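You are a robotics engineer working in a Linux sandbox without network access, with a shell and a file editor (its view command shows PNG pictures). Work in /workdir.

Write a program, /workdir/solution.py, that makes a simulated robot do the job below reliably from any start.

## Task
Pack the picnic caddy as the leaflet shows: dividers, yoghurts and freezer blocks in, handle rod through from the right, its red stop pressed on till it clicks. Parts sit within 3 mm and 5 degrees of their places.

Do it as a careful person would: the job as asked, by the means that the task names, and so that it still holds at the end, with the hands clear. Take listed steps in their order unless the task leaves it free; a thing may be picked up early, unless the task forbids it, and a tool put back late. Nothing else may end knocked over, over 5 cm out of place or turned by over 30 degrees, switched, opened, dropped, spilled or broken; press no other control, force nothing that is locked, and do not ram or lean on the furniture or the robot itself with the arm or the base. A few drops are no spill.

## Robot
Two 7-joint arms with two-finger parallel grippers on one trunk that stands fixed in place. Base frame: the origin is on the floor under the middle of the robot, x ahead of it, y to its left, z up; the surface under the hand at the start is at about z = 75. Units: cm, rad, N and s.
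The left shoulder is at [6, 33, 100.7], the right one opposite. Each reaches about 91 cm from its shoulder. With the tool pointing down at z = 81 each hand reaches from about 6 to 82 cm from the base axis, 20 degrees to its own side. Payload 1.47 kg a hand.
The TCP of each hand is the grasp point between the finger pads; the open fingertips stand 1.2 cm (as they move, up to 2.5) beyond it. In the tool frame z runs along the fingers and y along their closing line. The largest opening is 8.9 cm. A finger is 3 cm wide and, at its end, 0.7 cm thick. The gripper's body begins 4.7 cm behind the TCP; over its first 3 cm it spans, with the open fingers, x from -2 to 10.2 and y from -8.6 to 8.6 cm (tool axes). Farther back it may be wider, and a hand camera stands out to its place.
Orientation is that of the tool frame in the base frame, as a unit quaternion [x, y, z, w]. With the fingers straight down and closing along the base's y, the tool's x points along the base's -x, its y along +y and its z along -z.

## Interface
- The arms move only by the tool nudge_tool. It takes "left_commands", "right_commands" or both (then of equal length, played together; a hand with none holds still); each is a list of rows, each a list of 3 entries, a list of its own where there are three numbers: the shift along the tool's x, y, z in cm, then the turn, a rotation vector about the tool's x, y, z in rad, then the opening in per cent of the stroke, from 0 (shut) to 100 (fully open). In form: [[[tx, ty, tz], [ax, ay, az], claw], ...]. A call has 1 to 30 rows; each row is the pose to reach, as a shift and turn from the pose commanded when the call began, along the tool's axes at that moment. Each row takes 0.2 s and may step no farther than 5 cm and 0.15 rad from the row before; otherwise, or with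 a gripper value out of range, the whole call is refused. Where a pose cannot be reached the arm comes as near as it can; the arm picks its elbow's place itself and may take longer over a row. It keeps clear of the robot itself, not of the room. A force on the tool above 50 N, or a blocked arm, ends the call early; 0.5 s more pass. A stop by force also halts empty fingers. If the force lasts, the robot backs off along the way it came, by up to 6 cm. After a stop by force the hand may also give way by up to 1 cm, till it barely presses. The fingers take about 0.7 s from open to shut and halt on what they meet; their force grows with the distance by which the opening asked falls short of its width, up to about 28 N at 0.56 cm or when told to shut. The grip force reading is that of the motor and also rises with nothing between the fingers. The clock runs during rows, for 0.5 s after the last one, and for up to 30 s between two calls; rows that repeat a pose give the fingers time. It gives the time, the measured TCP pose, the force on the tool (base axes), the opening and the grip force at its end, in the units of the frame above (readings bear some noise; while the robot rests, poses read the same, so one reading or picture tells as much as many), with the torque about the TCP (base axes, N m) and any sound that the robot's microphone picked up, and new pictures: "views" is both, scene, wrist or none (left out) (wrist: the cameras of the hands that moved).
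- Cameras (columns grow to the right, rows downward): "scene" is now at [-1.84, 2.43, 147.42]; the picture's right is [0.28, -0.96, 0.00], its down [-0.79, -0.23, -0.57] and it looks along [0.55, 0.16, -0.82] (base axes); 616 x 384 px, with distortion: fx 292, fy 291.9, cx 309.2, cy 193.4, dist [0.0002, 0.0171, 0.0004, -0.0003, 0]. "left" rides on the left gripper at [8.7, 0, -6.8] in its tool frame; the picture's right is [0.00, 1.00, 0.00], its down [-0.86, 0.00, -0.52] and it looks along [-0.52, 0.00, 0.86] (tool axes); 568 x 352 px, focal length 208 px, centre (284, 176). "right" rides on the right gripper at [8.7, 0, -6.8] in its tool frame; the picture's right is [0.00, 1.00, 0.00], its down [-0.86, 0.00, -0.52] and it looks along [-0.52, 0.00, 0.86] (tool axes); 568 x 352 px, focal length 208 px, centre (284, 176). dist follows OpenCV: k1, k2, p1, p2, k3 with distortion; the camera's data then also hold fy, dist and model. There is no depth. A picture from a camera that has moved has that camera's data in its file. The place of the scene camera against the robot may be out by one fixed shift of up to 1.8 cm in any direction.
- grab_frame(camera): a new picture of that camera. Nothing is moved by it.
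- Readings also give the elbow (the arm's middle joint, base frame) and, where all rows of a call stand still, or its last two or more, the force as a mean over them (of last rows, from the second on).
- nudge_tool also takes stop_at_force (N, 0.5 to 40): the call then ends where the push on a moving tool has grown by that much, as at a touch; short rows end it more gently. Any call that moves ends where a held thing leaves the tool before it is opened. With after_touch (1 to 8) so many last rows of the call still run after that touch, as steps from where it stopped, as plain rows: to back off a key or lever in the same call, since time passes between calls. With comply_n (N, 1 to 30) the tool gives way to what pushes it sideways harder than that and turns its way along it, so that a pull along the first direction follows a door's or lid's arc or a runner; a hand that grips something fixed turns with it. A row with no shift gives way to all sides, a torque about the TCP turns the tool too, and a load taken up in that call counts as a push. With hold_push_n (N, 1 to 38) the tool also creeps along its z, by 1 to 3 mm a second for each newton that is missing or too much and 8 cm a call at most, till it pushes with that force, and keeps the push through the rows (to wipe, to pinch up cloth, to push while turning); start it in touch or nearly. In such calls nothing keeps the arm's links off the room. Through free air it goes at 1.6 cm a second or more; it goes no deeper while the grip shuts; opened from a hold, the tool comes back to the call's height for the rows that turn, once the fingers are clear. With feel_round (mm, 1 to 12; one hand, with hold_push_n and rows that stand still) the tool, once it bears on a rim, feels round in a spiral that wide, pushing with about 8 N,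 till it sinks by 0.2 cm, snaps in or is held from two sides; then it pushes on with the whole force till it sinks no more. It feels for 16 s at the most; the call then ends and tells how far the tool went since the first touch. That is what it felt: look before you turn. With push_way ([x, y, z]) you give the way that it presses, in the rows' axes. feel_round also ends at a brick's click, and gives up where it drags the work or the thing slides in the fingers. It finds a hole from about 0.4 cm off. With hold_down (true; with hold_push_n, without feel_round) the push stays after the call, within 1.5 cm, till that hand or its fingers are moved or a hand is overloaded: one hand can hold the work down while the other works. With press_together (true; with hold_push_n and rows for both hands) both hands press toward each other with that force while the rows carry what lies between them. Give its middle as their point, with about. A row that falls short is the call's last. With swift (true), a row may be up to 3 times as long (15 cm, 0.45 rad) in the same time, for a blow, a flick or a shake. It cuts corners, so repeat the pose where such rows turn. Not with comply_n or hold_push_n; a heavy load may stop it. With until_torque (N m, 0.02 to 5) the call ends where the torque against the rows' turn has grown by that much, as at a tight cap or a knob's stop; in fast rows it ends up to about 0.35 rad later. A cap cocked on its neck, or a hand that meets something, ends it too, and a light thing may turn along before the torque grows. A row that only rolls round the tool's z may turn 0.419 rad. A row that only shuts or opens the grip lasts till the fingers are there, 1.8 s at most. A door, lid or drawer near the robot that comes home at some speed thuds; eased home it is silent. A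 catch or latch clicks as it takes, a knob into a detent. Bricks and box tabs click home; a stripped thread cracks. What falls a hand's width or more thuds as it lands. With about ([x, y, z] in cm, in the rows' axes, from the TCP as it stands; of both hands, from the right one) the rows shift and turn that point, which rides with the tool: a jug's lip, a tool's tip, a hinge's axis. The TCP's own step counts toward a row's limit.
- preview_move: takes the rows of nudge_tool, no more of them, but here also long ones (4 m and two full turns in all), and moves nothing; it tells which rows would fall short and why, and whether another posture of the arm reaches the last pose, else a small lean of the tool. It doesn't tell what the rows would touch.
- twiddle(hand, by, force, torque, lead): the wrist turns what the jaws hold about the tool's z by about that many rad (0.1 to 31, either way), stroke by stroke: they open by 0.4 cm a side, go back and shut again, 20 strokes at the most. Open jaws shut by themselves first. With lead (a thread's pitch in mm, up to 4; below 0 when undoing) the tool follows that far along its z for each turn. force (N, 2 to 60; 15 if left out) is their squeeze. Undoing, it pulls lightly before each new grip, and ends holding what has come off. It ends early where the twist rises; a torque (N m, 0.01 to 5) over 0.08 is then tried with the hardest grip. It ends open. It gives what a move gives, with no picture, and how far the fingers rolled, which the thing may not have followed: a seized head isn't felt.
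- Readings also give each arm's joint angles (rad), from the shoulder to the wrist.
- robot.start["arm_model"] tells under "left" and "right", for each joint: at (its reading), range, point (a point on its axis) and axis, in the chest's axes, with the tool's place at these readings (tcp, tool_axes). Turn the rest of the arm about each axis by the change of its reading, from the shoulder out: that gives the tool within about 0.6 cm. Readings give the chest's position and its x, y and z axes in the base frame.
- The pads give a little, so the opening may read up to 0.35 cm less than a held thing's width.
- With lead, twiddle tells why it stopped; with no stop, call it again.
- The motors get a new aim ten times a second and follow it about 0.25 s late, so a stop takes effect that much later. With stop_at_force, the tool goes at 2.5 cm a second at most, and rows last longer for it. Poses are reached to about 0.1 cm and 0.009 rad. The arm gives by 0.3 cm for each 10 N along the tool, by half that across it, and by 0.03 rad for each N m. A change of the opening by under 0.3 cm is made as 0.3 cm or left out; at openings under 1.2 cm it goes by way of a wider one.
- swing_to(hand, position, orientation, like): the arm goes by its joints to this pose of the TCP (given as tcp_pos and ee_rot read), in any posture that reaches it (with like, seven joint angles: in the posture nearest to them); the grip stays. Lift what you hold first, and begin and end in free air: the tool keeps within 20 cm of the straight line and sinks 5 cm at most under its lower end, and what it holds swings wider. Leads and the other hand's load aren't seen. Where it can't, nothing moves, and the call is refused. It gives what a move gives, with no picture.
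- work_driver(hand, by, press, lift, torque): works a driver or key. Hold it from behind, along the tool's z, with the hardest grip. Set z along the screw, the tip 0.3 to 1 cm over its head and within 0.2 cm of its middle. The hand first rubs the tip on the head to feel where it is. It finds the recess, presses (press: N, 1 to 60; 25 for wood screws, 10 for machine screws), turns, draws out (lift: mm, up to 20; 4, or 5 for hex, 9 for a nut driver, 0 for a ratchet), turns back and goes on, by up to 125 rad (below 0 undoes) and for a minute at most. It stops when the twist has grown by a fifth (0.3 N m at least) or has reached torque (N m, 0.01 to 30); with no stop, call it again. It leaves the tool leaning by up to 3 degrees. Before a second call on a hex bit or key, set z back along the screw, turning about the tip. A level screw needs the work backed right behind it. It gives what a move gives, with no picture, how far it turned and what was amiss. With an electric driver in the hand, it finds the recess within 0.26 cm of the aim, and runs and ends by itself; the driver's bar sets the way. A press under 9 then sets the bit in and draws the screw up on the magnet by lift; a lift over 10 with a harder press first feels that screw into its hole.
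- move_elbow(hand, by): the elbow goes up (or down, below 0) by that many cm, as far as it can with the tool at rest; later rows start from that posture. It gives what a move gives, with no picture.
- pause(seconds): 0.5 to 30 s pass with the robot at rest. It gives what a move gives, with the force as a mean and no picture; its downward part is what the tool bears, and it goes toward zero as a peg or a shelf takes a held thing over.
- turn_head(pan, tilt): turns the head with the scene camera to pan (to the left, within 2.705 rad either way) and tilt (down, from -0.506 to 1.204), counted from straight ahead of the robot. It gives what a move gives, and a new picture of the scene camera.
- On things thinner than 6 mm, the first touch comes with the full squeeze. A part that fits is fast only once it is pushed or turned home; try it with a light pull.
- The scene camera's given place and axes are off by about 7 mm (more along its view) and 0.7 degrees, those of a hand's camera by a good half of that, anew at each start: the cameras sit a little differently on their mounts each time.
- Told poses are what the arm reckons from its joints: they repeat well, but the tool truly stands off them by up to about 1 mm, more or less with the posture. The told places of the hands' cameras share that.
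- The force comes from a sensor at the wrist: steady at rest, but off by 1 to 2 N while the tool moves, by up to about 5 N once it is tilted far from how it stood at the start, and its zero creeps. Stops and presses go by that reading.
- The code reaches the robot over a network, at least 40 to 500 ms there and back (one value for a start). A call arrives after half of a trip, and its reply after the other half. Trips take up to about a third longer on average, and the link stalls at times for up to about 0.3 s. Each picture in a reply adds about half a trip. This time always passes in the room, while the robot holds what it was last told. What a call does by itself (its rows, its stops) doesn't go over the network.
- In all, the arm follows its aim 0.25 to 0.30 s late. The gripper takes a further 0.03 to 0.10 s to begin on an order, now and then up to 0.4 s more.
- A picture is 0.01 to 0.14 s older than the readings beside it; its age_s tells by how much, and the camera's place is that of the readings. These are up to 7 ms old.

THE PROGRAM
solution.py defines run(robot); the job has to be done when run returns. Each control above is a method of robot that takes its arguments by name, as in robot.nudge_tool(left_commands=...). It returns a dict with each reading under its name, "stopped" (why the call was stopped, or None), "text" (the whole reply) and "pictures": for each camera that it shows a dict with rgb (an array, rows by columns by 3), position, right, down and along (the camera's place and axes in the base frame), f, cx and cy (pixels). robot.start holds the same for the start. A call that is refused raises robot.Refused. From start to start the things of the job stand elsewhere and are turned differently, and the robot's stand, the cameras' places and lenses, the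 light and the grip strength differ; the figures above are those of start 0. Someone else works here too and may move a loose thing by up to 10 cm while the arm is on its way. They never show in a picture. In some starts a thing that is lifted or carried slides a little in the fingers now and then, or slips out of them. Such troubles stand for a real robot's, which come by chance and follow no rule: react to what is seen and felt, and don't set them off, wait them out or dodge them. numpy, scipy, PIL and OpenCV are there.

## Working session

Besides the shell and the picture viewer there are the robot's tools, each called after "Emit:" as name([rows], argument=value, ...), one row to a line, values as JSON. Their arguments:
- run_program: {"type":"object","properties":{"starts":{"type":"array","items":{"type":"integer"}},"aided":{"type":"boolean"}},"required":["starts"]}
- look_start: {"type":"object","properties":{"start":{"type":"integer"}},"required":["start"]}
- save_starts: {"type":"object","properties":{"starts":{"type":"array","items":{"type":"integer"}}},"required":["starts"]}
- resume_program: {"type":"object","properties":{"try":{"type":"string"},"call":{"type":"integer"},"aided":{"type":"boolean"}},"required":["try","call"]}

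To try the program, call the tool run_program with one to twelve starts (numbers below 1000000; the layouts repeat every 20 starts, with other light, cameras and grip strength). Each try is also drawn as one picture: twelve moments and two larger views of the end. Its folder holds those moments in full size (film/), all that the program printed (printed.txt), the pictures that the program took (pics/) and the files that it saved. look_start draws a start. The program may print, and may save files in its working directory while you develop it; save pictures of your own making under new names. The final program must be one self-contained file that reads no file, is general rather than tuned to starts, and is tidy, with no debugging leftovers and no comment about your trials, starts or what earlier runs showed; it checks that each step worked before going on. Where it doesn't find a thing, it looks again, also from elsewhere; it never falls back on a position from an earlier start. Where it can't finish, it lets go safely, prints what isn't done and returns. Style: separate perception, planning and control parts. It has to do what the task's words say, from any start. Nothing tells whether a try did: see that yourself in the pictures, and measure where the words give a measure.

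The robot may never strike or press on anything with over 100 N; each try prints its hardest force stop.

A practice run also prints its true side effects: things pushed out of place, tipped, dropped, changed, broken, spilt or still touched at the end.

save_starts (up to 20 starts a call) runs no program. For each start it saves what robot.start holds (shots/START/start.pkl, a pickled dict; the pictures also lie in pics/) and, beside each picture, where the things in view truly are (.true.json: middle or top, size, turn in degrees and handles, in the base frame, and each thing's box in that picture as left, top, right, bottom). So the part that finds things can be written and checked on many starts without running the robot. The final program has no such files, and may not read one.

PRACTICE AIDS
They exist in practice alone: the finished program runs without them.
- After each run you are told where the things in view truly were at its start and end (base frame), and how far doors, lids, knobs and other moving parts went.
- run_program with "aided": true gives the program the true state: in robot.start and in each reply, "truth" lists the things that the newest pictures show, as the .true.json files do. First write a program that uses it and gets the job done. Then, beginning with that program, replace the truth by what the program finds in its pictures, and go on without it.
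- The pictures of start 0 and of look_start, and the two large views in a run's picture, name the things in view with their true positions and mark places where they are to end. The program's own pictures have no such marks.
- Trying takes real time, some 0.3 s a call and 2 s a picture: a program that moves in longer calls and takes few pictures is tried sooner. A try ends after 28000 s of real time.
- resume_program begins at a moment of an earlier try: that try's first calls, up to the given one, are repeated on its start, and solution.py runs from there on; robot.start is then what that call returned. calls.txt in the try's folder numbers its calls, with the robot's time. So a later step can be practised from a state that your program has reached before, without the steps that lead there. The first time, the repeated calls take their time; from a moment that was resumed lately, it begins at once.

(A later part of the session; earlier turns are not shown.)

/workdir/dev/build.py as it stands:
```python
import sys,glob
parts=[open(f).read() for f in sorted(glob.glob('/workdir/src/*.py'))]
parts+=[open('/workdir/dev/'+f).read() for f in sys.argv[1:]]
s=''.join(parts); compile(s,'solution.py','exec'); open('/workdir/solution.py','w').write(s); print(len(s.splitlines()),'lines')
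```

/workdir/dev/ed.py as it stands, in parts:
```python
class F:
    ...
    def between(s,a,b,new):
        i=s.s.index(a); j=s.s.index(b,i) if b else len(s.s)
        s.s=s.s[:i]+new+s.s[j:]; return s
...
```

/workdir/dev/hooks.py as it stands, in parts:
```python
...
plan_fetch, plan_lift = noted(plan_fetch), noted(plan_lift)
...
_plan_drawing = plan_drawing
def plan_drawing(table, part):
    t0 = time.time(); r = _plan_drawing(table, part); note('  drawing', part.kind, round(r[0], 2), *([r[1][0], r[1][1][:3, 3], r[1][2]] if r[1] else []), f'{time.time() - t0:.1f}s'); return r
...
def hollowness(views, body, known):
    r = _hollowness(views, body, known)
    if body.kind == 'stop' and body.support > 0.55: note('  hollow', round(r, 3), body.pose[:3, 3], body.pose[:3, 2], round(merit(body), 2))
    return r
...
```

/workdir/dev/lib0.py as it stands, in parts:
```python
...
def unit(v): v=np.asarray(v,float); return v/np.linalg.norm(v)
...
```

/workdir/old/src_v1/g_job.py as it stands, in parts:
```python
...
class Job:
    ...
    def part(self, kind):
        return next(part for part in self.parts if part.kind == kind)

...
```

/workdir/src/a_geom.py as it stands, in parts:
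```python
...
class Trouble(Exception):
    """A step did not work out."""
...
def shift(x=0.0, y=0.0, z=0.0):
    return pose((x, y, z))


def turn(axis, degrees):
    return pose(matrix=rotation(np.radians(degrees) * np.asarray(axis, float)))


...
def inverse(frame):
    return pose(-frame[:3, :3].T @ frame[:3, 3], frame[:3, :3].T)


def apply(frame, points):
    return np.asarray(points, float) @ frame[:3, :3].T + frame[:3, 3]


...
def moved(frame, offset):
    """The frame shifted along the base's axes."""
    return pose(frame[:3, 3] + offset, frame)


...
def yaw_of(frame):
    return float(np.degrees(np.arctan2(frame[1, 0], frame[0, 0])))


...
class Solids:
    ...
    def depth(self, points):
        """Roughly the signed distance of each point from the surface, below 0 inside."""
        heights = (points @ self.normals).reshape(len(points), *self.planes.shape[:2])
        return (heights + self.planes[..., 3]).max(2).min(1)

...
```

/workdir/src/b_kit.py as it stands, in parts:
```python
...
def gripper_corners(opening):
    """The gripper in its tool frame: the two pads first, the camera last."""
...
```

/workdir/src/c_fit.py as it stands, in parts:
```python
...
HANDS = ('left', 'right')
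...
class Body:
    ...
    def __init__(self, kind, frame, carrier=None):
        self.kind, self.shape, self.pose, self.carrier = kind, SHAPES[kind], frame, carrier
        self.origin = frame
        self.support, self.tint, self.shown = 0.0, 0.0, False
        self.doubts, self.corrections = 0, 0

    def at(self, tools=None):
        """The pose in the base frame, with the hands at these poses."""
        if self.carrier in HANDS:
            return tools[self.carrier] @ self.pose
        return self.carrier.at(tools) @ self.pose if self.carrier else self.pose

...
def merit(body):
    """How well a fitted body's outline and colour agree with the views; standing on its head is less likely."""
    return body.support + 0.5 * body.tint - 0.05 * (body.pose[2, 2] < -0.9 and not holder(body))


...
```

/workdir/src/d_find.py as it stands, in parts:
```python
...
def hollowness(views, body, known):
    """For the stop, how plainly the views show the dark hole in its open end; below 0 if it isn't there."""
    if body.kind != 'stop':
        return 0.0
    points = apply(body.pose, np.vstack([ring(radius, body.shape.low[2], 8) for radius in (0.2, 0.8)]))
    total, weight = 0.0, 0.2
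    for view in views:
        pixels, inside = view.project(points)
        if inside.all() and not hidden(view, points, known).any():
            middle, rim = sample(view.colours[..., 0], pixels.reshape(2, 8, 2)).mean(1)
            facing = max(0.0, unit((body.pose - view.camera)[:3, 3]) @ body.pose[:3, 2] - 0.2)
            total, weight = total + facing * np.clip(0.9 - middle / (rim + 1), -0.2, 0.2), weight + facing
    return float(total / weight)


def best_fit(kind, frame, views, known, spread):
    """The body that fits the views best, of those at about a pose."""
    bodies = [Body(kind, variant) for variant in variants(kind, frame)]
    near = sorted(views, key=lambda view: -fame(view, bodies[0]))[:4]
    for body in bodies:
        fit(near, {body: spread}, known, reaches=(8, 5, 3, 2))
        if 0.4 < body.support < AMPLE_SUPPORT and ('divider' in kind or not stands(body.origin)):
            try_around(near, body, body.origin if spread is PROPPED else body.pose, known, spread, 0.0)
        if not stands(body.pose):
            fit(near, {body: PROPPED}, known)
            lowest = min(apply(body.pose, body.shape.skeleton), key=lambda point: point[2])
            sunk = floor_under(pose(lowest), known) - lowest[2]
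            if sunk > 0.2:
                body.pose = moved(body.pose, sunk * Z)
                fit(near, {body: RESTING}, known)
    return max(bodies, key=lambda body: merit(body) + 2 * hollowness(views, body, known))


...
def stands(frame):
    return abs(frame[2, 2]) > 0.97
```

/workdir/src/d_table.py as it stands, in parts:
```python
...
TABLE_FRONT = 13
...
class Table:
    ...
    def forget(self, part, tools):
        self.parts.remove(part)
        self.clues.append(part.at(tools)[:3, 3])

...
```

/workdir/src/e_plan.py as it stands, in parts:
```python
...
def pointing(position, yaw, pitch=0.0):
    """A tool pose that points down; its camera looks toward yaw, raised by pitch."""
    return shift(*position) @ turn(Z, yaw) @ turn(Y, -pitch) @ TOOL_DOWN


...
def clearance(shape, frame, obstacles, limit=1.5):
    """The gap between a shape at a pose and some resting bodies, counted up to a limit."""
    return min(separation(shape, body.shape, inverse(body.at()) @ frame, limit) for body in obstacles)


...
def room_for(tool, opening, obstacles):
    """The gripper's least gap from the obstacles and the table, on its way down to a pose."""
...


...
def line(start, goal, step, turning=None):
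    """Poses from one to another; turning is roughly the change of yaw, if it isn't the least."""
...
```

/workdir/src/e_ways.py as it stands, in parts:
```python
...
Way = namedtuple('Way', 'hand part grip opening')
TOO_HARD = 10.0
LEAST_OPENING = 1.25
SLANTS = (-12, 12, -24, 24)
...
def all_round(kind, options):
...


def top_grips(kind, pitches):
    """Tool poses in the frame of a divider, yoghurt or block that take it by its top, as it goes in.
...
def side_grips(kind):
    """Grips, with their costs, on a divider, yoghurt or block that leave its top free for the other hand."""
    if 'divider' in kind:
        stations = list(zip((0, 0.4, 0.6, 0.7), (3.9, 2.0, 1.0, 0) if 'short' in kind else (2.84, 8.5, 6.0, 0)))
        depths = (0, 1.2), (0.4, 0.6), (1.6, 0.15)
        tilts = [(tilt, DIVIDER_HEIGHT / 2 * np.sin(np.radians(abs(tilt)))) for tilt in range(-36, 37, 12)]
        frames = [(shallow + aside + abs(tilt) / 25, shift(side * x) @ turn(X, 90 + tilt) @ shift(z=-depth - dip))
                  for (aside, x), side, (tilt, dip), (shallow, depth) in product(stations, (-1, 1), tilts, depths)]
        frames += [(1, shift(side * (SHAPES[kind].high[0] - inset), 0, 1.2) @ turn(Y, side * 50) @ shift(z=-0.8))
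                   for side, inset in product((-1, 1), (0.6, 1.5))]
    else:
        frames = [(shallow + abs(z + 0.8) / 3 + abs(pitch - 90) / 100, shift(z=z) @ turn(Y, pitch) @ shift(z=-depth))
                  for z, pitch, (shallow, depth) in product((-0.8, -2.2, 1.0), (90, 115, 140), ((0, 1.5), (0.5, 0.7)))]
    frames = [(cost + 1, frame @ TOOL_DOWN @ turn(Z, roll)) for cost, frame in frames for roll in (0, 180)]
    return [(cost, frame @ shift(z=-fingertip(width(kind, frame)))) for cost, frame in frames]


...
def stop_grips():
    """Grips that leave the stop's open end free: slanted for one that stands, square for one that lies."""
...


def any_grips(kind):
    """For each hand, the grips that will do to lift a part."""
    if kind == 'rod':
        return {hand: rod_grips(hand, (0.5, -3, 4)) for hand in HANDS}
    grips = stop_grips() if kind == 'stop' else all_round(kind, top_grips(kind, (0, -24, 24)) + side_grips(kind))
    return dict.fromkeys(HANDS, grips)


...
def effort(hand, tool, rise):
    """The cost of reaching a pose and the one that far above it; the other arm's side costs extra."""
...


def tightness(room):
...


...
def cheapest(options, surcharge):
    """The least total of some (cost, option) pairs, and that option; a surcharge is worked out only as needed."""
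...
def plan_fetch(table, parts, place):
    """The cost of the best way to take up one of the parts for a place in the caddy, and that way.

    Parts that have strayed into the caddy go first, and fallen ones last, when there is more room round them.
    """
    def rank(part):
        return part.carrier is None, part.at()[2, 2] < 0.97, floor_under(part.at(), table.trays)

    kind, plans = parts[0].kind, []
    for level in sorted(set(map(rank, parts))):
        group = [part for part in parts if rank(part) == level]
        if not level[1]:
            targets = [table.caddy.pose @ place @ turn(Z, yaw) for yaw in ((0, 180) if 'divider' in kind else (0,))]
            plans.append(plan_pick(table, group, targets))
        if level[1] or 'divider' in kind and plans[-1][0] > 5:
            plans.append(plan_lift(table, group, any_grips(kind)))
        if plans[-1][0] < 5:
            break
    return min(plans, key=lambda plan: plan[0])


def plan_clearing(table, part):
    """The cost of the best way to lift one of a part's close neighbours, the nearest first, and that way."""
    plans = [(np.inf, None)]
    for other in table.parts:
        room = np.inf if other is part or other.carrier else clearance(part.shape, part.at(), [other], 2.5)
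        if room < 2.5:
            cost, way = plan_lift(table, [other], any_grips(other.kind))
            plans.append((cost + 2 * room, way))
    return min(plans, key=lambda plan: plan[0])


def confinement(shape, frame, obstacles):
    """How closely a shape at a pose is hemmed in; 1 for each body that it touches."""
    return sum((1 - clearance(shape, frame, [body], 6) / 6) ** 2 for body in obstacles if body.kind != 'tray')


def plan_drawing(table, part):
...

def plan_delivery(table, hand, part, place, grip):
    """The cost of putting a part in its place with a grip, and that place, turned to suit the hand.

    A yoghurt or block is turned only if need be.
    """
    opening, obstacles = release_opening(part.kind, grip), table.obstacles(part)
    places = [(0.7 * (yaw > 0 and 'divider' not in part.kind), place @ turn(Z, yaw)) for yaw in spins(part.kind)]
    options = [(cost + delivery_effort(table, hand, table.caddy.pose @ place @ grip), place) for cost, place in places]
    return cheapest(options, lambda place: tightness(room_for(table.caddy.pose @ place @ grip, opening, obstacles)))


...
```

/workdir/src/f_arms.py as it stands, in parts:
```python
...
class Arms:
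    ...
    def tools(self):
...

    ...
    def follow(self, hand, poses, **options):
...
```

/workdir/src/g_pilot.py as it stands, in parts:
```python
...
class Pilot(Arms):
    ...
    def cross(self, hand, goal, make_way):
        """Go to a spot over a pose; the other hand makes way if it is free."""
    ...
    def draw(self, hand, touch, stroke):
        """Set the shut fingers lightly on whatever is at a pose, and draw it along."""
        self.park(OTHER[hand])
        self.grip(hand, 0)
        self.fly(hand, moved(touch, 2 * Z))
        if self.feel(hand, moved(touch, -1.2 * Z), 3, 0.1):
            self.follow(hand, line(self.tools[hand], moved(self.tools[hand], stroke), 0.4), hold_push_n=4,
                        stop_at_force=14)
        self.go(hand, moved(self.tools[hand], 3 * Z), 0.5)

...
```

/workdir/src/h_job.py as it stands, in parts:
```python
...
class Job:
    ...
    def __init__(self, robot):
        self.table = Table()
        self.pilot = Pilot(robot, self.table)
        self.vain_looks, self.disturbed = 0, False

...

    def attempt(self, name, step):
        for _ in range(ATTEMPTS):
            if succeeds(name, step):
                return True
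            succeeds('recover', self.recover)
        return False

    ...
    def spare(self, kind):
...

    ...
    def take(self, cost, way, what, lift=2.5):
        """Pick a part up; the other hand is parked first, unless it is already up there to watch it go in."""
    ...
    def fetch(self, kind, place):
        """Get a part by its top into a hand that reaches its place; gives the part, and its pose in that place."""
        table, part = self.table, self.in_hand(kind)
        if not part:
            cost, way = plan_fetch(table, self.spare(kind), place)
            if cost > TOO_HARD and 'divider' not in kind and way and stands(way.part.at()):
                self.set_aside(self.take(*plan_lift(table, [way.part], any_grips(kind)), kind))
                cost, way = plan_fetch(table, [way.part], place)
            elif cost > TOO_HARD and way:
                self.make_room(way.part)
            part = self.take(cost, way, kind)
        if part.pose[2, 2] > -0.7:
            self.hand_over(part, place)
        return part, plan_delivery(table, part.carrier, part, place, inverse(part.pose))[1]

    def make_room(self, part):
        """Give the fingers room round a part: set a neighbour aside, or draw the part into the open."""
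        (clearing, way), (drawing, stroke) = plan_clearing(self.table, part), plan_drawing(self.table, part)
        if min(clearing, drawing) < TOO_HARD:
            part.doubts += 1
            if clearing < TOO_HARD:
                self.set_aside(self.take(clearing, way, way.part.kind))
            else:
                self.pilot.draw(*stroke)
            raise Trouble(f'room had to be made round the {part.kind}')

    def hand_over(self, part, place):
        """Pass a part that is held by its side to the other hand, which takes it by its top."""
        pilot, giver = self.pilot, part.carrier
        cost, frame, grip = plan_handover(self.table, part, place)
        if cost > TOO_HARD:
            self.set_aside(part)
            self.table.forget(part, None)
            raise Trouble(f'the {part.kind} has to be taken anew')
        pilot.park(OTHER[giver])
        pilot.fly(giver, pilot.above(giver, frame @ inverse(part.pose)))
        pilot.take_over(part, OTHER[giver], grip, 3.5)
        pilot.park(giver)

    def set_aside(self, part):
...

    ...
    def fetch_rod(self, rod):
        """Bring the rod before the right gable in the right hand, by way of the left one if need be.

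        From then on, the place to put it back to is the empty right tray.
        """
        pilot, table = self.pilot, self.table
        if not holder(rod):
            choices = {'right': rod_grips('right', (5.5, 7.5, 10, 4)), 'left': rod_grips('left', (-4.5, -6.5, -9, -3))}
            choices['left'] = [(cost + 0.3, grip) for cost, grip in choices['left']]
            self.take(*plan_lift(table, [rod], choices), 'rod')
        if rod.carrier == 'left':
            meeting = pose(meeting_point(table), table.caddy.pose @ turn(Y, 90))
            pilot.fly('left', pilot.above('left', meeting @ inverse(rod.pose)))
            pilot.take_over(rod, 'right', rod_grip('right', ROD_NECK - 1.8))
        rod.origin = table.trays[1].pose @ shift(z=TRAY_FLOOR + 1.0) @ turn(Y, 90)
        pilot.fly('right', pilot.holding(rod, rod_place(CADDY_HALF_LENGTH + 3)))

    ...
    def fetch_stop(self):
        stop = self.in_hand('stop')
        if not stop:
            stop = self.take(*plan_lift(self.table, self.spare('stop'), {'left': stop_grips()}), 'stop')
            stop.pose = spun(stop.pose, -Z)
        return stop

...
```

```bash
cd /workdir && python - <<'E'
import sys; sys.path.insert(0,'dev'); from ed import F
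with F('src/c_fit.py') as f:
    f.sub("self.support, self.tint, self.shown = 0.0, 0.0, False","self.support, self.tint, self.hollow, self.shown = 0.0, 0.0, 0.0, False")
    f.sub("    return body.support + 0.5 * body.tint - 0.05","    return body.support + 0.5 * body.tint + 2 * body.hollow - 0.05")
with F('src/d_find.py') as f:
    f.sub("    return max(bodies, key=lambda body: merit(body) + 2 * hollowness(views, body, known))\n","        body.hollow = hollowness(views, body, known) if kind == 'stop' else 0.0\n    return max(bodies, key=merit)\n")
    f.sub('''    """For the stop, how plainly the views show the dark hole in its open end; below 0 if it isn't there."""
    if body.kind != 'stop':
        return 0.0
''','''    """How plainly the views show the dark hole in the stop's open end; below 0 if it isn't there."""
''')
with F('src/e_ways.py') as f:
    f.sub("TOO_HARD = 10.0\n","AWKWARD, TOO_HARD = 5.0, 10.0\n")
    f.sub("plans[-1][0] > 5:","plans[-1][0] > AWKWARD:").sub("plans[-1][0] < 5:","plans[-1][0] < AWKWARD:")
    f.sub('''"""Grips, with their costs, on a divider, yoghurt or block that leave its top free for the other hand."""''',
          '''"""Grips, with their costs, for a fallen part: they leave its top to the other hand, or let the stop be tipped."""''')
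    f.sub('''    else:
        frames = [(shallow + abs(z + 0.8)''','''    elif kind == 'stop':
        frames = [(1, turn(Y, pitch) @ shift(z=-0.25)) for pitch in (0, 25, 65, 90, 115, 155, 180)]
        frames += [(0, shift(-0.18, 0, -0.33) @ turn(Y, 128))]
    else:
        frames = [(shallow + abs(z + 0.8)''')
    f.sub('''    grips = stop_grips() if kind == 'stop' else all_round(kind, top_grips(kind, (0, -24, 24)) + side_grips(kind))
    return dict.fromkeys(HANDS, grips)''','''    grips = side_grips(kind) + top_grips(kind, () if kind == 'stop' else (0, -24, 24))
    return dict.fromkeys(HANDS, all_round(kind, grips))''')
    f.between('def plan_clearing(','def confinement(','''def plan_clearing(table, part):
    """The cost of the best way to lift one of a part's close neighbours, the nearest first, and that way.

    The rod and the stop, which need special grips, may be lifted themselves with any other.
    """
    plans = [(np.inf, None)]
    for other in table.parts:
        movable = part.kind in ('rod', 'stop') if other is part else not other.carrier
        room = max(0.0, clearance(part.shape, part.at(), [other], 2.5)) if movable else np.inf
        if room < 2.5:
            cost, way = plan_lift(table, [other], any_grips(other.kind))
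            plans.append((cost + 2 * room, way))
    return min(plans, key=lambda plan: plan[0])


''')
    f.between('def plan_drawing(','def plan_delivery(','''def strokes(table, part):
    """Level strokes that would draw a fallen part more into the open: each with a cost, and how far it rolls.

    What is round rolls half as far as the fingers go, and soon gets out from under them.
    """
    frame, obstacles = part.at(), table.obstacles(part)
    across = np.cross(Z, frame[:3, 2]) * bool(part.shape.profile)
    for yaw, length in product(yaw_of(table.caddy.pose) + np.arange(0, 360, 45), (3, 5, 9, 14, 20)):
        stroke = length * turn(Z, yaw)[:3, 0]
        rolled = stroke @ across / 2
        path = [moved(frame, share * (stroke - rolled * across)) for share in np.linspace(0, 1, 6)]
        gaps = [clearance(part.shape, moved(spot, 0.3 * Z), obstacles, 0) for spot in path]
        before, after = (confinement(part.shape, spot, obstacles) for spot in (path[0], path[-1]))
        inboard = (inverse(table.frame) @ path[-1])[1, 3] > 5 - TABLE_FRONT
        if abs(rolled) < 2.7 and min(gaps) > gaps[0] - 0.15 and after < 0.8 * before and inboard:
            yield 4 * after / before + length / 10, stroke, abs(rolled)


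def touches(spot, yaw):
    """Tool poses, each with a cost, whose shut fingers touch a spot from above, with their width along a yaw."""
    for facing, (pitch, lean) in product((0, 180), ((0, 0), (25, 0), (-25, 0), (0, 25), (0, -25))):
        tool = pointing((0, 0, 0), yaw + facing, pitch) @ turn(X, lean)
        pads = apply(tool, np.vstack(gripper_corners(0)[:2]))
        yield abs(pitch + lean) / 20, moved(tool, spot - pads[pads[:, 2] < pads[:, 2].min() + 0.01].mean(0))


def plan_drawing(table, part):
    """The cost of the best way to draw a fallen part into the open by its top: a hand, its pose and its stroke."""
    frame, obstacles = part.at(), table.obstacles(part)
    if part.carrier or stands(frame) and part.kind != 'stop':
        return np.inf, None
    plumb = frame[:3, 3] + np.outer(np.arange(0, 6, 0.1), Z)
    top = plumb[part.shape.depth(apply(inverse(frame), plumb)) < 0.1][-1]
    options = [(cost + slant + effort(hand, tool, 12), (hand, tool, stroke))
               for (cost, stroke, rolled), hand in product(strokes(table, part), HANDS)
               for slant, tool in touches(top - 0.4 * rolled * unit(stroke), np.degrees(np.arctan2(*stroke[1::-1])))
               if not slant or rolled < 0.7 * part.shape.high[0]]
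    return cheapest(options, lambda option: max(tightness(room_for(moved(option[1], share * option[2]), 0, obstacles))
                                                for share in (0, 0.5, 1)))


''')
with F('src/g_pilot.py') as f:
    f.sub('''            self.follow(hand, line(self.tools[hand], moved(self.tools[hand], stroke), 0.4), hold_push_n=4,
                        stop_at_force=14)
''','''            self.follow(hand, line(self.tools[hand], moved(self.tools[hand], stroke), 0.4),
                        hold_push_n=4, push_way=(-touch[2, :3]).tolist(), stop_at_force=12)
''')
with F('src/h_job.py') as f:
    f.sub("self.vain_looks, self.disturbed = 0, False","self.vain_looks, self.clearings, self.disturbed = 0, 0, False")
    f.sub('''    def attempt(self, name, step):
''','''    def attempt(self, name, step):
        self.clearings = 0
''')
    f.sub('''            elif cost > TOO_HARD and way:
                self.make_room(way.part)
''','''            elif way:
                self.make_room(way.part, cost)
''')
    f.between('    def make_room(','    def hand_over(','''    def take_with(self, part, choices):
        cost, way = plan_lift(self.table, [part], choices)
        self.make_room(part, cost)
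        return self.take(cost, way, part.kind)

    def make_room(self, part, cost):
        """If the best grip on a part costs too much, set something aside or draw the part into the open."""
        if cost < AWKWARD + 2 * self.clearings:
            return
        (clearing, way), (drawing, stroke) = plan_clearing(self.table, part), plan_drawing(self.table, part)
        if min(clearing, drawing) < min(cost, TOO_HARD):
            self.clearings += 1
            if clearing < max(drawing, AWKWARD):
                self.set_aside(self.take(clearing, way, way.part.kind))
            else:
                self.pilot.draw(*stroke)
            self.table.forget(part, None)
            raise Trouble(f'room had to be made round the {part.kind}')

''')
    f.sub("            self.take(*plan_lift(table, [rod], choices), 'rod')\n","            self.take_with(rod, choices)\n")
    f.sub("self.take(*plan_lift(self.table, self.spare('stop'), {'left': stop_grips()}), 'stop')","self.take_with(self.spare('stop')[0], {'left': stop_grips()})")
E
cat > dev/truth.cfg <<'E'
[dict(run='051_start1017', step=slice(8,11)), dict(run='051_start1014', step=slice(16,None))]
E
awk 'length>120' src/*.py; python dev/build.py hooks.py t_truth.py
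```

```text
2823 lines
```

Emit:
resume_program(try="050_start1014", call=503, aided=true)

```text
start 1014: the program ran to its end; ended at 1381 s after 125 calls; force stops 0; side effects: none; picture: runs/056_start1014/film.png
truly, at the start (base frame, cm): wooden picnic caddy middle [39.8, 7.1, 82.8], turned -90.0 degrees; short divider middle [35.8, 44.9, 77.8], turned -87.0 degrees; short divider middle [36.4, 30.1, 77.8], turned -87.0 degrees; short divider middle [30.8, 44.7, 77.8], turned -87.0 degrees; long divider middle [40.9, 37.7, 77.8], turned -87.0 degrees; handle rod middle [25.7, 37.1, 77.0], turned -72.0 degrees; sealed grape yoghurt middle [38.2, -12.7, 80.3], turned -92.0 degrees; sealed grape yoghurt middle [38.0, -20.3, 80.3], turned -92.0 degrees; sealed grape yoghurt middle [37.7, -27.9, 80.3], turned -92.0 degrees; blue freezer block middle [37.5, -35.5, 80.2], turned -92.0 degrees; sealed orange yoghurt middle [29.0, -12.4, 80.3], turned -92.0 degrees; sealed orange yoghurt middle [28.8, -20.0, 80.3], turned -92.0 degrees; sealed orange yoghurt middle [28.5, -27.6, 80.3], turned -92.0 degrees; blue freezer block middle [28.3, -35.2, 80.2], turned -92.0 degrees; red end stop middle [31.1, 29.9, 76.3], turned -87.0 degrees; right caddy tray middle [33.2, -23.9, 75.6], turned -92.0 degrees
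truly, at the end (base frame, cm): wooden picnic caddy middle [39.9, 7.4, 82.8], turned -90.0 degrees; short divider middle [39.9, 13.1, 78.1], turned 0.0 degrees; short divider middle [39.9, 7.4, 78.1], turned -180.0 degrees; short divider middle [39.9, 1.7, 78.1], turned 0.0 degrees; long divider middle [39.9, 7.3, 78.1], turned -90.0 degrees; handle rod middle [39.9, 7.0, 88.9], turned -180.0 degrees; sealed grape yoghurt middle [42.8, 15.9, 80.6], turned -89.0 degrees; sealed grape yoghurt middle [42.7, 4.5, 80.6], turned -84.0 degrees; sealed grape yoghurt middle [42.8, -1.1, 80.6], turned -90.0 degrees; blue freezer block middle [42.7, 10.2, 80.5], turned -90.0 degrees; sealed orange yoghurt middle [37.1, 15.9, 80.6], turned -89.0 degrees; sealed orange yoghurt middle [37.1, 10.2, 80.6], turned -90.0 degrees; sealed orange yoghurt middle [37.1, -1.1, 80.6], turned -85.0 degrees; blue freezer block middle [37.1, 4.6, 80.5], turned -89.0 degrees; red end stop middle [36.3, 21.3, 75.9], turned 31.0 degrees; mug middle [52.0, 44.5, 79.7], turned 110.0 degrees
[35] press the stop on: the fingers met something on their way to the stop
[70] press the stop on: the left hand fell short by 10.1 cm (stopped in row 6 (left hand): the force on the tool changed by as much as 
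[78] press the stop on: the left hand fell short by 10.3 cm (stopped in row 6 (left hand): the force on the tool changed by as much as 
[94] press the stop on: the left hand fell short by 9.4 cm (stopped in row 7 (left hand): the force on the tool changed by as much as w
[101] press the stop on: the left hand fell short by 9.3 cm (stopped in row 7 (left hand): the force on the tool changed by as much as w
['press the stop on', 'check the result']
```

```bash
cd /workdir && grep -v 'hollow\|see s+\|see l+l\|both' runs/056_start1014/notes.txt | cut -c1-190 | head -70
```

```text
3 0 missing ['stop']
5 1025 RECOVER
27 1069 STEP press the stop on
27 1069   plan stop inf 0.0s
27 1069   plan stop 7.23 left [36.31 21.36 75.9 ] tool z [ 0.14 -0.78 -0.62] grip [-0.32 -1.8  -1.9 ] yaw 100 open 4.0 10.0s
27 1069   drawing stop 35.72 left [36.31 21.81 79.42] [-9.  0.  0.] 2.9s
33 1103   see l | stop s0.97 d0.17/0.0 err[-0.1   0.18 -0.  ] tilt 180
35 1106   feel left 7 True short [ 0.   -0.04  0.99] [-1.8  1.6  2.3]
35 1106 PRINT press the stop on: the fingers met something on their way to the stop
35 1106 RECOVER
39 1108 FORGET stop [36.2  21.48 75.9 ]
47 1129   rest stop  [36.33 21.34 75.9 ] [ 0.  0. -1.] 0.91
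47 1129   plan stop inf 0.0s
47 1129   plan stop 7.3 left [36.33 21.34 75.9 ] tool z [-0.14 -0.78 -0.62] grip [ 0.32 -1.8  -1.9 ] yaw 80 open 4.0 10.1s
47 1129   drawing stop 35.78 left [36.33 21.8  79.41] [-9.  0.  0.] 2.9s
53 1162   see l | stop s1.00 d0.16/0.0 err[-0.04  0.19 -0.  ] tilt 180
55 1165   feel left 7 True short [0.05 0.03 1.05] [-0.9  1.9  2. ]
55 1165 PRINT press the stop on: the fingers met something on their way to the stop
55 1165 RECOVER
59 1168 FORGET stop [36.26 21.49 75.9 ]
67 1188   rest stop  [36.32 21.35 75.9 ] [ 0. -0. -1.] 0.91
67 1188   plan stop inf 0.0s
67 1188   plan stop 7.63 left [36.32 21.35 75.9 ] tool z [-0.07 -0.42 -0.91] grip [ 0.17 -0.95 -2.08] yaw -100 open 4.0 11.0s
67 1188   drawing stop 35.77 left [36.32 21.81 79.42] [-9.    0.01  0.  ] 3.1s
70 1210 PRINT press the stop on: the left hand fell short by 10.1 cm (stopped in row 6 (left hand): the force on the tool changed by as much as was asked; the commanded pose now lies on the 
70 1210 RECOVER
74 1212   plan stop inf 0.0s
74 1212   plan stop 7.57 left [36.38 21.2  75.89] tool z [-0.07 -0.42 -0.91] grip [ 0.17 -0.95 -2.08] yaw 80 open 4.0 10.8s
74 1212   drawing stop 15.35 left [36.37 21.65 79.41] [-9.   -0.14  0.  ] 2.5s
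78 1239 PRINT press the stop on: the left hand fell short by 10.3 cm (stopped in row 6 (left hand): the force on the tool changed by as much as was asked; the commanded pose now lies on the 
78 1239 RECOVER
82 1240   plan stop inf 0.0s
82 1240   plan stop 7.52 left [36.47 21.25 75.89] tool z [-0.07 -0.42 -0.91] grip [ 0.17 -0.95 -2.08] yaw -100 open 4.0 11.3s
82 1240   drawing stop 15.59 left [36.46 21.7  79.41] [-9.   -0.06  0.  ] 2.7s
86 1267 PRINT press the stop on: the left hand fell short by 10.3 cm (stopped in row 6 (left hand): the force on the tool changed by as much as was asked; the commanded pose now lies on the 
86 1267 RECOVER
90 1268   plan stop inf 0.0s
90 1268   plan stop 7.56 left [36.29 21.29 75.88] tool z [-0.39 -0.68 -0.62] grip [ 0.91 -1.58 -1.9 ] yaw 60 open 4.0 10.9s
90 1268   drawing stop 15.27 left [36.29 21.75 79.4 ] [-9.   -0.12  0.  ] 2.6s
94 1297 PRINT press the stop on: the left hand fell short by 9.4 cm (stopped in row 7 (left hand): the force on the tool changed by as much as was asked; the commanded pose now lies on the r
94 1297 RECOVER
98 1299   plan stop inf 0.0s
98 1299   plan stop 7.52 left [36.37 21.47 75.89] tool z [-0.39 -0.68 -0.62] grip [ 0.91 -1.58 -1.9 ] yaw 60 open 4.0 10.6s
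98 1299   drawing stop 16.07 left [36.37 21.93 79.41] [-5.   -0.02  0.  ] 2.2s
101 1320 PRINT press the stop on: the left hand fell short by 9.3 cm (stopped in row 7 (left hand): the force on the tool changed by as much as was asked; the commanded pose now lies on the 
101 1320 RECOVER
105 1321   plan stop inf 0.0s
105 1321   plan stop 7.61 left [36.39 21.47 75.89] tool z [-0.07 -0.42 -0.91] grip [ 0.17 -0.95 -2.08] yaw 80 open 4.0 10.3s
105 1321   drawing stop 16.19 left [36.39 21.92 79.41] [-5.   -0.01  0.  ] 2.2s
109 1347   see l | stop s0.82? d0.12/0.0 err[-0.01  0.11 -0.01] tilt 180
111 1350   feel left 7 True short [0.   0.02 0.85] [-0.6  1.5  1.8]
111 1350 PRINT press the stop on: the fingers met something on their way to the stop
111 1350 RECOVER
115 1353 FORGET stop [36.29 21.41 75.89]
123 1372   rest stop  [36.33 21.33 75.9 ] [ 0. -0. -1.] 0.91
```

```bash
cd /workdir && python - <<'E'
import sys; sys.path.insert(0,'dev'); from ed import F
with F('src/e_ways.py') as f:
    f.sub("yield 4 * after / before + length / 10,","yield 2 * after / before + length / 20,")
    f.sub('''    for facing, (pitch, lean) in product((0, 180), ((0, 0), (25, 0), (-25, 0), (0, 25), (0, -25))):
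        tool = pointing((0, 0, 0), yaw + facing, pitch) @ turn(X, lean)
''','''    for facing, (axis, slant) in product((0, 180), [(X, 0), *product((X, Y), (20, -20, 40, -40))]):
        tool = pointing((0, 0, 0), yaw + facing) @ turn(axis, slant)
''')
    f.sub("yield abs(pitch + lean) / 20,","yield abs(slant) / 40,")
E
python dev/build.py hooks.py t_truth.py
```

```text
2823 lines
```

Emit:
resume_program(try="050_start1014", call=503, aided=true)

```text
start 1014: the program ran to its end; ended at 1599 s after 169 calls; force stops 0; side effects: none; picture: runs/057_start1014/film.png
truly, at the start (base frame, cm): wooden picnic caddy middle [39.8, 7.1, 82.8], turned -90.0 degrees; short divider middle [35.8, 44.9, 77.8], turned -87.0 degrees; short divider middle [36.4, 30.1, 77.8], turned -87.0 degrees; short divider middle [30.8, 44.7, 77.8], turned -87.0 degrees; long divider middle [40.9, 37.7, 77.8], turned -87.0 degrees; handle rod middle [25.7, 37.1, 77.0], turned -72.0 degrees; sealed grape yoghurt middle [38.2, -12.7, 80.3], turned -92.0 degrees; sealed grape yoghurt middle [38.0, -20.3, 80.3], turned -92.0 degrees; sealed grape yoghurt middle [37.7, -27.9, 80.3], turned -92.0 degrees; blue freezer block middle [37.5, -35.5, 80.2], turned -92.0 degrees; sealed orange yoghurt middle [29.0, -12.4, 80.3], turned -92.0 degrees; sealed orange yoghurt middle [28.8, -20.0, 80.3], turned -92.0 degrees; sealed orange yoghurt middle [28.5, -27.6, 80.3], turned -92.0 degrees; blue freezer block middle [28.3, -35.2, 80.2], turned -92.0 degrees; red end stop middle [31.1, 29.9, 76.3], turned -87.0 degrees; right caddy tray middle [33.2, -23.9, 75.6], turned -92.0 degrees
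truly, at the end (base frame, cm): wooden picnic caddy middle [39.9, 7.5, 82.8], turned -90.0 degrees; short divider middle [39.9, 13.2, 78.1], turned 0.0 degrees; short divider middle [39.9, 7.5, 78.1], turned -180.0 degrees; short divider middle [39.9, 1.8, 78.1], turned 0.0 degrees; long divider middle [39.9, 7.4, 78.1], turned -90.0 degrees; handle rod middle [39.9, 7.3, 88.9], turned 180.0 degrees; sealed grape yoghurt middle [42.8, 16.0, 80.6], turned -90.0 degrees; sealed grape yoghurt middle [42.7, 4.6, 80.6], turned -84.0 degrees; sealed grape yoghurt middle [42.8, -1.0, 80.6], turned -90.0 degrees; blue freezer block middle [42.7, 10.3, 80.5], turned -90.0 degrees; sealed orange yoghurt middle [37.1, 16.0, 80.6], turned -89.0 degrees; sealed orange yoghurt middle [37.2, 10.3, 80.6], turned -90.0 degrees; sealed orange yoghurt middle [37.1, -1.0, 80.6], turned -86.0 degrees; blue freezer block middle [37.1, 4.7, 80.5], turned -89.0 degrees; red end stop middle [27.3, 15.5, 75.9], turned 30.0 degrees; right caddy tray middle [33.2, -23.9, 75.6], turned -92.0 degrees
[34] press the stop on: room had to be made round the stop
[136] press the stop on: the right hand fell short by 0.9 cm (out of reach)
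[144] press the stop on: the left hand fell short by 7.4 cm (stopped in row 20 (left hand): the arm was blocked; the commanded pose is n
[145] recover: the left hand fell short by 1.5 cm (out of reach)
[147] press the stop on: the left hand fell short by 6.9 cm (stopped in row 20 (left hand): the arm was blocked; the commanded pose is n
[150] press the stop on: the left hand fell short by 6.1 cm (stopped in row 21 (left hand): the arm was blocked; the commanded pose is n
[151] recover: the left hand fell short by 1.6 cm (out of reach)
[153] press the stop on: the left hand fell short by 5.9 cm (stopped in row 21 (left hand): the arm was blocked; the commanded pose is n
[156] press the stop on: the left hand fell short by 4.1 cm (stopped in row 23 (left hand): the arm was blocked; the commanded pose is n
[157] recover: the left hand fell short by 1.4 cm (out of reach)
[168] clear up: the left hand fell short by 16.9 cm (out of reach)
[169] clear up: the right hand fell short by 4.8 cm (out of reach)
['press the stop on', 'check the result']
```

```bash
cd /workdir && grep -v 'hollow\|see s+\|see l+l\|both' runs/057_start1014/notes.txt | cut -c1-190 | head -70
```

```text
3 0 missing ['stop']
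5 1025 RECOVER
27 1071 STEP press the stop on
27 1071   plan stop inf 0.0s
27 1071   plan stop 7.2 left [36.34 21.41 75.9 ] tool z [ 0.14 -0.78 -0.62] grip [-0.32 -1.8  -1.9 ] yaw 100 open 4.0 10.6s
27 1071   drawing stop 2.38 left [36.34 22.5  79.21] [-5. -0.  0.] 1.3s
32 1106   feel left 3 True short [-0.07 -0.    0.9 ] [-0.3  1.2  1.1]
34 1112 FORGET stop [36.34 21.41 75.9 ]
34 1112 PRINT press the stop on: room had to be made round the stop
34 1112 RECOVER
38 1114 FORGET rod [39.64  7.41 89.06]
47 1137   rest stop  [33.   21.29 75.89] [-0.  0. -1.] 0.95
79 1254   see r+r+r+r | caddy s0.98 d0.11/0.1 err[-0.04  0.05  0.08] tilt 0
79 1254   see r+r+r+r
79 1254   plan stop inf 0.0s
79 1254   plan stop 6.84 right [32.93 21.19 75.88] tool z [ 0.78 -0.14 -0.62] grip [-1.8  -0.32 -1.9 ] yaw 170 open 4.0 9.1s
79 1254   drawing stop 2.59 right [32.76 21.36 79.43] [-6.36 -6.36  0.  ] 2.5s
85 1304   feel right 3 True short [0.04 0.01 1.02] [ 0.4  1.7 -0.6]
87 1312 FORGET stop [32.93 21.19 75.88]
87 1312 PRINT press the stop on: room had to be made round the stop
87 1312 RECOVER
99 1331   rest stop  [27.27 15.49 75.89] [-0. -0. -1.] 0.99
124 1437   see r+r+r+r | caddy s0.99 d0.13/0.1 err[-0.01  0.03  0.05] tilt 0
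124 1437   see r+r+r+r
124 1437   plan stop inf 0.0s
124 1437   plan stop 2.1 right [27.17 15.36 75.88] tool z [ 0.14  0.78 -0.62] grip [-0.32  1.8  -1.9 ] yaw -100 open 4.0 2.9s
124 1437   drawing stop 0.28 right [27.17 15.36 79.36] [-2.12  2.12  0.  ] 0.3s
128 1464   see r | stop s0.89 d0.10/0.0 err[ 0.04 -0.07 -0.03] tilt 180
130 1467   feel right 7 False short [-0.06  0.    0.01] [-1.3  1.2  0.1]
131 1468   grip right stop asked 0 got 2.28 27.7
136 1483    ! nudge_tool right hand out of reach, approached as far as the arm can: row 8 (row 8: the arm would meet the robot's body; short by 0.1 cm and 0.087 rad) | heard: None
136 1483 PRINT press the stop on: the right hand fell short by 0.9 cm (out of reach)
136 1483 RECOVER
144 1509    ! nudge_tool the left wrist leant on something, up to 27 N | heard: None
144 1509    ! nudge_tool stops so far: 1 | heard: None
144 1509    ! nudge_tool stopped in row 20 (left hand): the arm was blocked; the commanded pose is now the measured one | heard: None
144 1509 PRINT press the stop on: the left hand fell short by 7.4 cm (stopped in row 20 (left hand): the arm was blocked; the commanded pose is now the measured one)
144 1509 RECOVER
145 1511    ! nudge_tool left hand out of reach, approached as far as the arm can: row 9 (row 9: the arm would meet the robot's body; short by 1.6 cm and 0.0 rad) | heard: None
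145 1511    ! nudge_tool stops so far: 1 | heard: None
145 1511 PRINT recover: the left hand fell short by 1.5 cm (out of reach)
146 1513    ! nudge_tool stops so far: 1 | heard: None
147 1522    ! nudge_tool the left wrist leant on something, up to 14 N | heard: None
147 1522    ! nudge_tool stops so far: 2 | heard: None
147 1522    ! nudge_tool stopped in row 20 (left hand): the arm was blocked; the commanded pose is now the measured one | heard: None
147 1522 PRINT press the stop on: the left hand fell short by 6.9 cm (stopped in row 20 (left hand): the arm was blocked; the commanded pose is now the measured one)
147 1522 RECOVER
148 1524    ! nudge_tool left hand out of reach, approached as far as the arm can: row 10 (row 10: the arm would meet the robot's body; short by 1.6 cm and 0.0 rad) | heard: None
148 1524    ! nudge_tool stops so far: 2 | heard: None
148 1524 PRINT recover: the left hand fell short by 1.5 cm (out of reach)
149 1526    ! nudge_tool stops so far: 2 | heard: None
150 1535    ! nudge_tool the left wrist leant on something, up to 18 N | heard: None
150 1535    ! nudge_tool stops so far: 3 | heard: None
150 1535    ! nudge_tool stopped in row 21 (left hand): the arm was blocked; the commanded pose is now the measured one | heard: None
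150 1535 PRINT press the stop on: the left hand fell short by 6.1 cm (stopped in row 21 (left hand): the arm was blocked; the commanded pose is now the measured one)
150 1535 RECOVER
151 1538    ! nudge_tool left hand out of reach, approached as far as the arm can: row 10 (row 10: the arm would meet the robot's body; short by 1.5 cm and 0.0 rad) | heard: None
151 1538    ! nudge_tool stops so far: 3 | heard: None
151 1538 PRINT recover: the left hand fell short by 1.6 cm (out of reach)
152 1540    ! nudge_tool stops so far: 3 | heard: None
153 1548    ! nudge_tool the left wrist leant on something, up to 15 N | heard: None
153 1548    ! nudge_tool stops so far: 4 | heard: None
153 1548    ! nudge_tool stopped in row 21 (left hand): the arm was blocked; the commanded pose is now the measured one | heard: None
153 1548 PRINT press the stop on: the left hand fell short by 5.9 cm (stopped in row 21 (left hand): the arm was blocked; the commanded pose is now the measured one)
153 1548 RECOVER
154 1551    ! nudge_tool left hand out of reach, approached as far as the arm can: row 10 (row 10: the arm would meet the robot's body; short by 1.6 cm and 0.0 rad) | heard: None
154 1551    ! nudge_tool stops so far: 4 | heard: None
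154 1551 PRINT recover: the left hand fell short by 1.5 cm (out of reach)
155 1553    ! nudge_tool stops so far: 4 | heard: None
156 1563    ! nudge_tool the left wrist leant on something, up to 18 N | heard: None
```

```bash
cd /workdir && awk '$1>=122 && $1<=148' runs/057_start1014/log.txt | cut -c1-230; grep '^38 ' runs/057_start1014/notes.txt | cut -c1-200
```

```text
123 nudge_tool 1436.7 {} ('R', 18, [42.02, -24.23, 104.96], [-0.39, -37.49, 129.4], [0.52, -0.44, -0.134], -1.773, 0.0, [-0.2, 1.2, -1.1]) 
125 nudge_tool 1453.4 {} ('R', 2, [42.03, -24.23, 104.96], [-0.39, -37.49, 129.4], [0.52, -0.44, -0.134], -1.772, 3.99, [-0.2, 1.2, -1.1]) 
126 nudge_tool 1457.2 {} ('R', 15, [26.8, 13.49, 95.2], [7.0, -31.19, 130.38], [1.335, -0.108, -0.112], -2.061, 3.99, [-1.1, 1.0, 0.1]) 
127 nudge_tool 1463.7 {'stop_at_force': 10} ('R', 15, [26.86, 13.61, 81.25], [10.3, -21.7, 127.91], [1.269, 0.241, -0.15], -2.747, 3.99, [-1.4, 0.9, 0.3]) 
129 nudge_tool 1465.1 {} ('R', 2, [26.95, 13.62, 80.14], [10.6, -20.9, 127.51], [1.267, 0.274, -0.154], -2.768, 3.99, [-1.4, 1.0, 0.4]) 
130 nudge_tool 1466.9 {'stop_at_force': 7} ('R', 6, [26.87, 13.63, 77.78], [10.7, -19.0, 126.5], [1.323, 0.346, -0.213], -2.789, 3.99, [-1.3, 1.2, 0.1]) 
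131 nudge_tool 1468.2 {} ('R', 2, [26.87, 13.64, 77.78], [10.72, -18.91, 126.5], [1.326, 0.346, -0.215], -2.796, 2.28, [-1.3, 1.1, 0.4]) 
132 nudge_tool 1469.8 {} ('R', 5, [26.82, 13.65, 80.27], [10.2, -20.81, 127.51], [1.326, 0.272, -0.208], -2.758, 2.28, [-1.6, 0.9, 0.0]) 
133 nudge_tool 1475.0 {} ('R', 19, [26.6, 12.29, 95.82], [3.59, -31.8, 130.29], [0.773, -0.183, 0.508], 0.74, 2.28, [-1.4, 1.6, -0.1]) 
134 nudge_tool 1478.7 {} ('R', 15, [26.44, 10.92, 95.85], [-9.6, -27.59, 125.5], [-0.023, -0.618, 1.276], 2.473, 2.28, [-0.6, 1.3, -0.3]) 
135 move_elbow 1480.4 {'hand': 'right', 'by': 5.906509145272537} ('R', 0, [26.49, 10.87, 95.91], [-2.71, -31.0, 129.09], [0.264, -0.375, 0.939], 3.046, 2.28, [-0.8, 1.3, -0.6]) 
136 nudge_tool 1482.7 {} ('R', 15, [26.39, 10.24, 95.89], [-20.08, -20.61, 107.99], [-0.267, -1.367, 1.306], 3.06, 2.28, [-0.6, 1.6, -0.7]) 
137 move_elbow 1483.6 {'hand': 'right', 'by': 23.433553929906836} ('R', 0, [26.39, 10.21, 95.9], [-20.1, -20.59, 108.1], [-0.265, -1.365, 1.306], 3.06, 2.28, [-0.7, 1.5, -0.7]) 
141 nudge_tool 1490.7 {} ('L', 18, [41.88, 32.45, 108.09], [11.91, 32.3, 129.92], [-0.538, 0.031, 0.759], 0.77, 0.0, [1.0, 1.3, 0.9]) 
142 nudge_tool 1494.7 {} ('L', 17, [41.8, 27.24, 111.02], [28.1, 32.6, 120.61], [-0.18, 0.728, 0.99], -0.323, 0.0, [1.0, 2.5, 1.0]) 
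143 nudge_tool 1500.7 {} ('L', 16, [41.63, 22.72, 113.71], [24.11, 14.69, 115.61], [0.923, 0.908, -0.716], -2.906, 0.0, [0.8, 3.6, 1.1]) 
144 nudge_tool 1508.7 {'stop_at_force': 10} ('L', 27, [41.72, 22.73, 96.1], [28.41, 16.2, 110.79], [0.712, 1.059, -0.375], -2.313, 0.0, [0.9, 3.6, 1.3]) STOP
145 nudge_tool 1511.2 {} ('L', 10, [41.67, 22.7, 112.3], [26.3, 17.98, 116.52], [0.702, 0.841, -0.314], -2.634, 0.0, [0.9, 3.8, 1.1]) 
146 nudge_tool 1513.4 {} ('L', 5, [41.68, 22.74, 113.68], [24.2, 14.71, 115.61], [0.925, 0.909, -0.721], -2.908, 0.0, [1.0, 3.6, 1.2]) 
147 nudge_tool 1521.6 {'stop_at_force': 10} ('L', 27, [41.77, 22.65, 95.52], [28.5, 16.2, 110.49], [0.71, 1.07, -0.374], -2.307, 0.0, [1.1, 3.5, 1.2]) STOP
148 nudge_tool 1524.2 {} ('L', 11, [41.74, 22.64, 112.16], [26.29, 17.9, 116.4], [0.703, 0.845, -0.318], -2.635, 0.0, [0.8, 3.6, 1.1]) 
38 1114   see s+l+r | caddy s0.85 d0.12/0.2 err[ 0.11 -0.01  0.08] tilt 0
38 1114   see s+l+r | rod s0.69 d0.00/0.0 err[-0.26  0.11  0.16] tilt 90
38 1114 FORGET rod [39.64  7.41 89.06]
```

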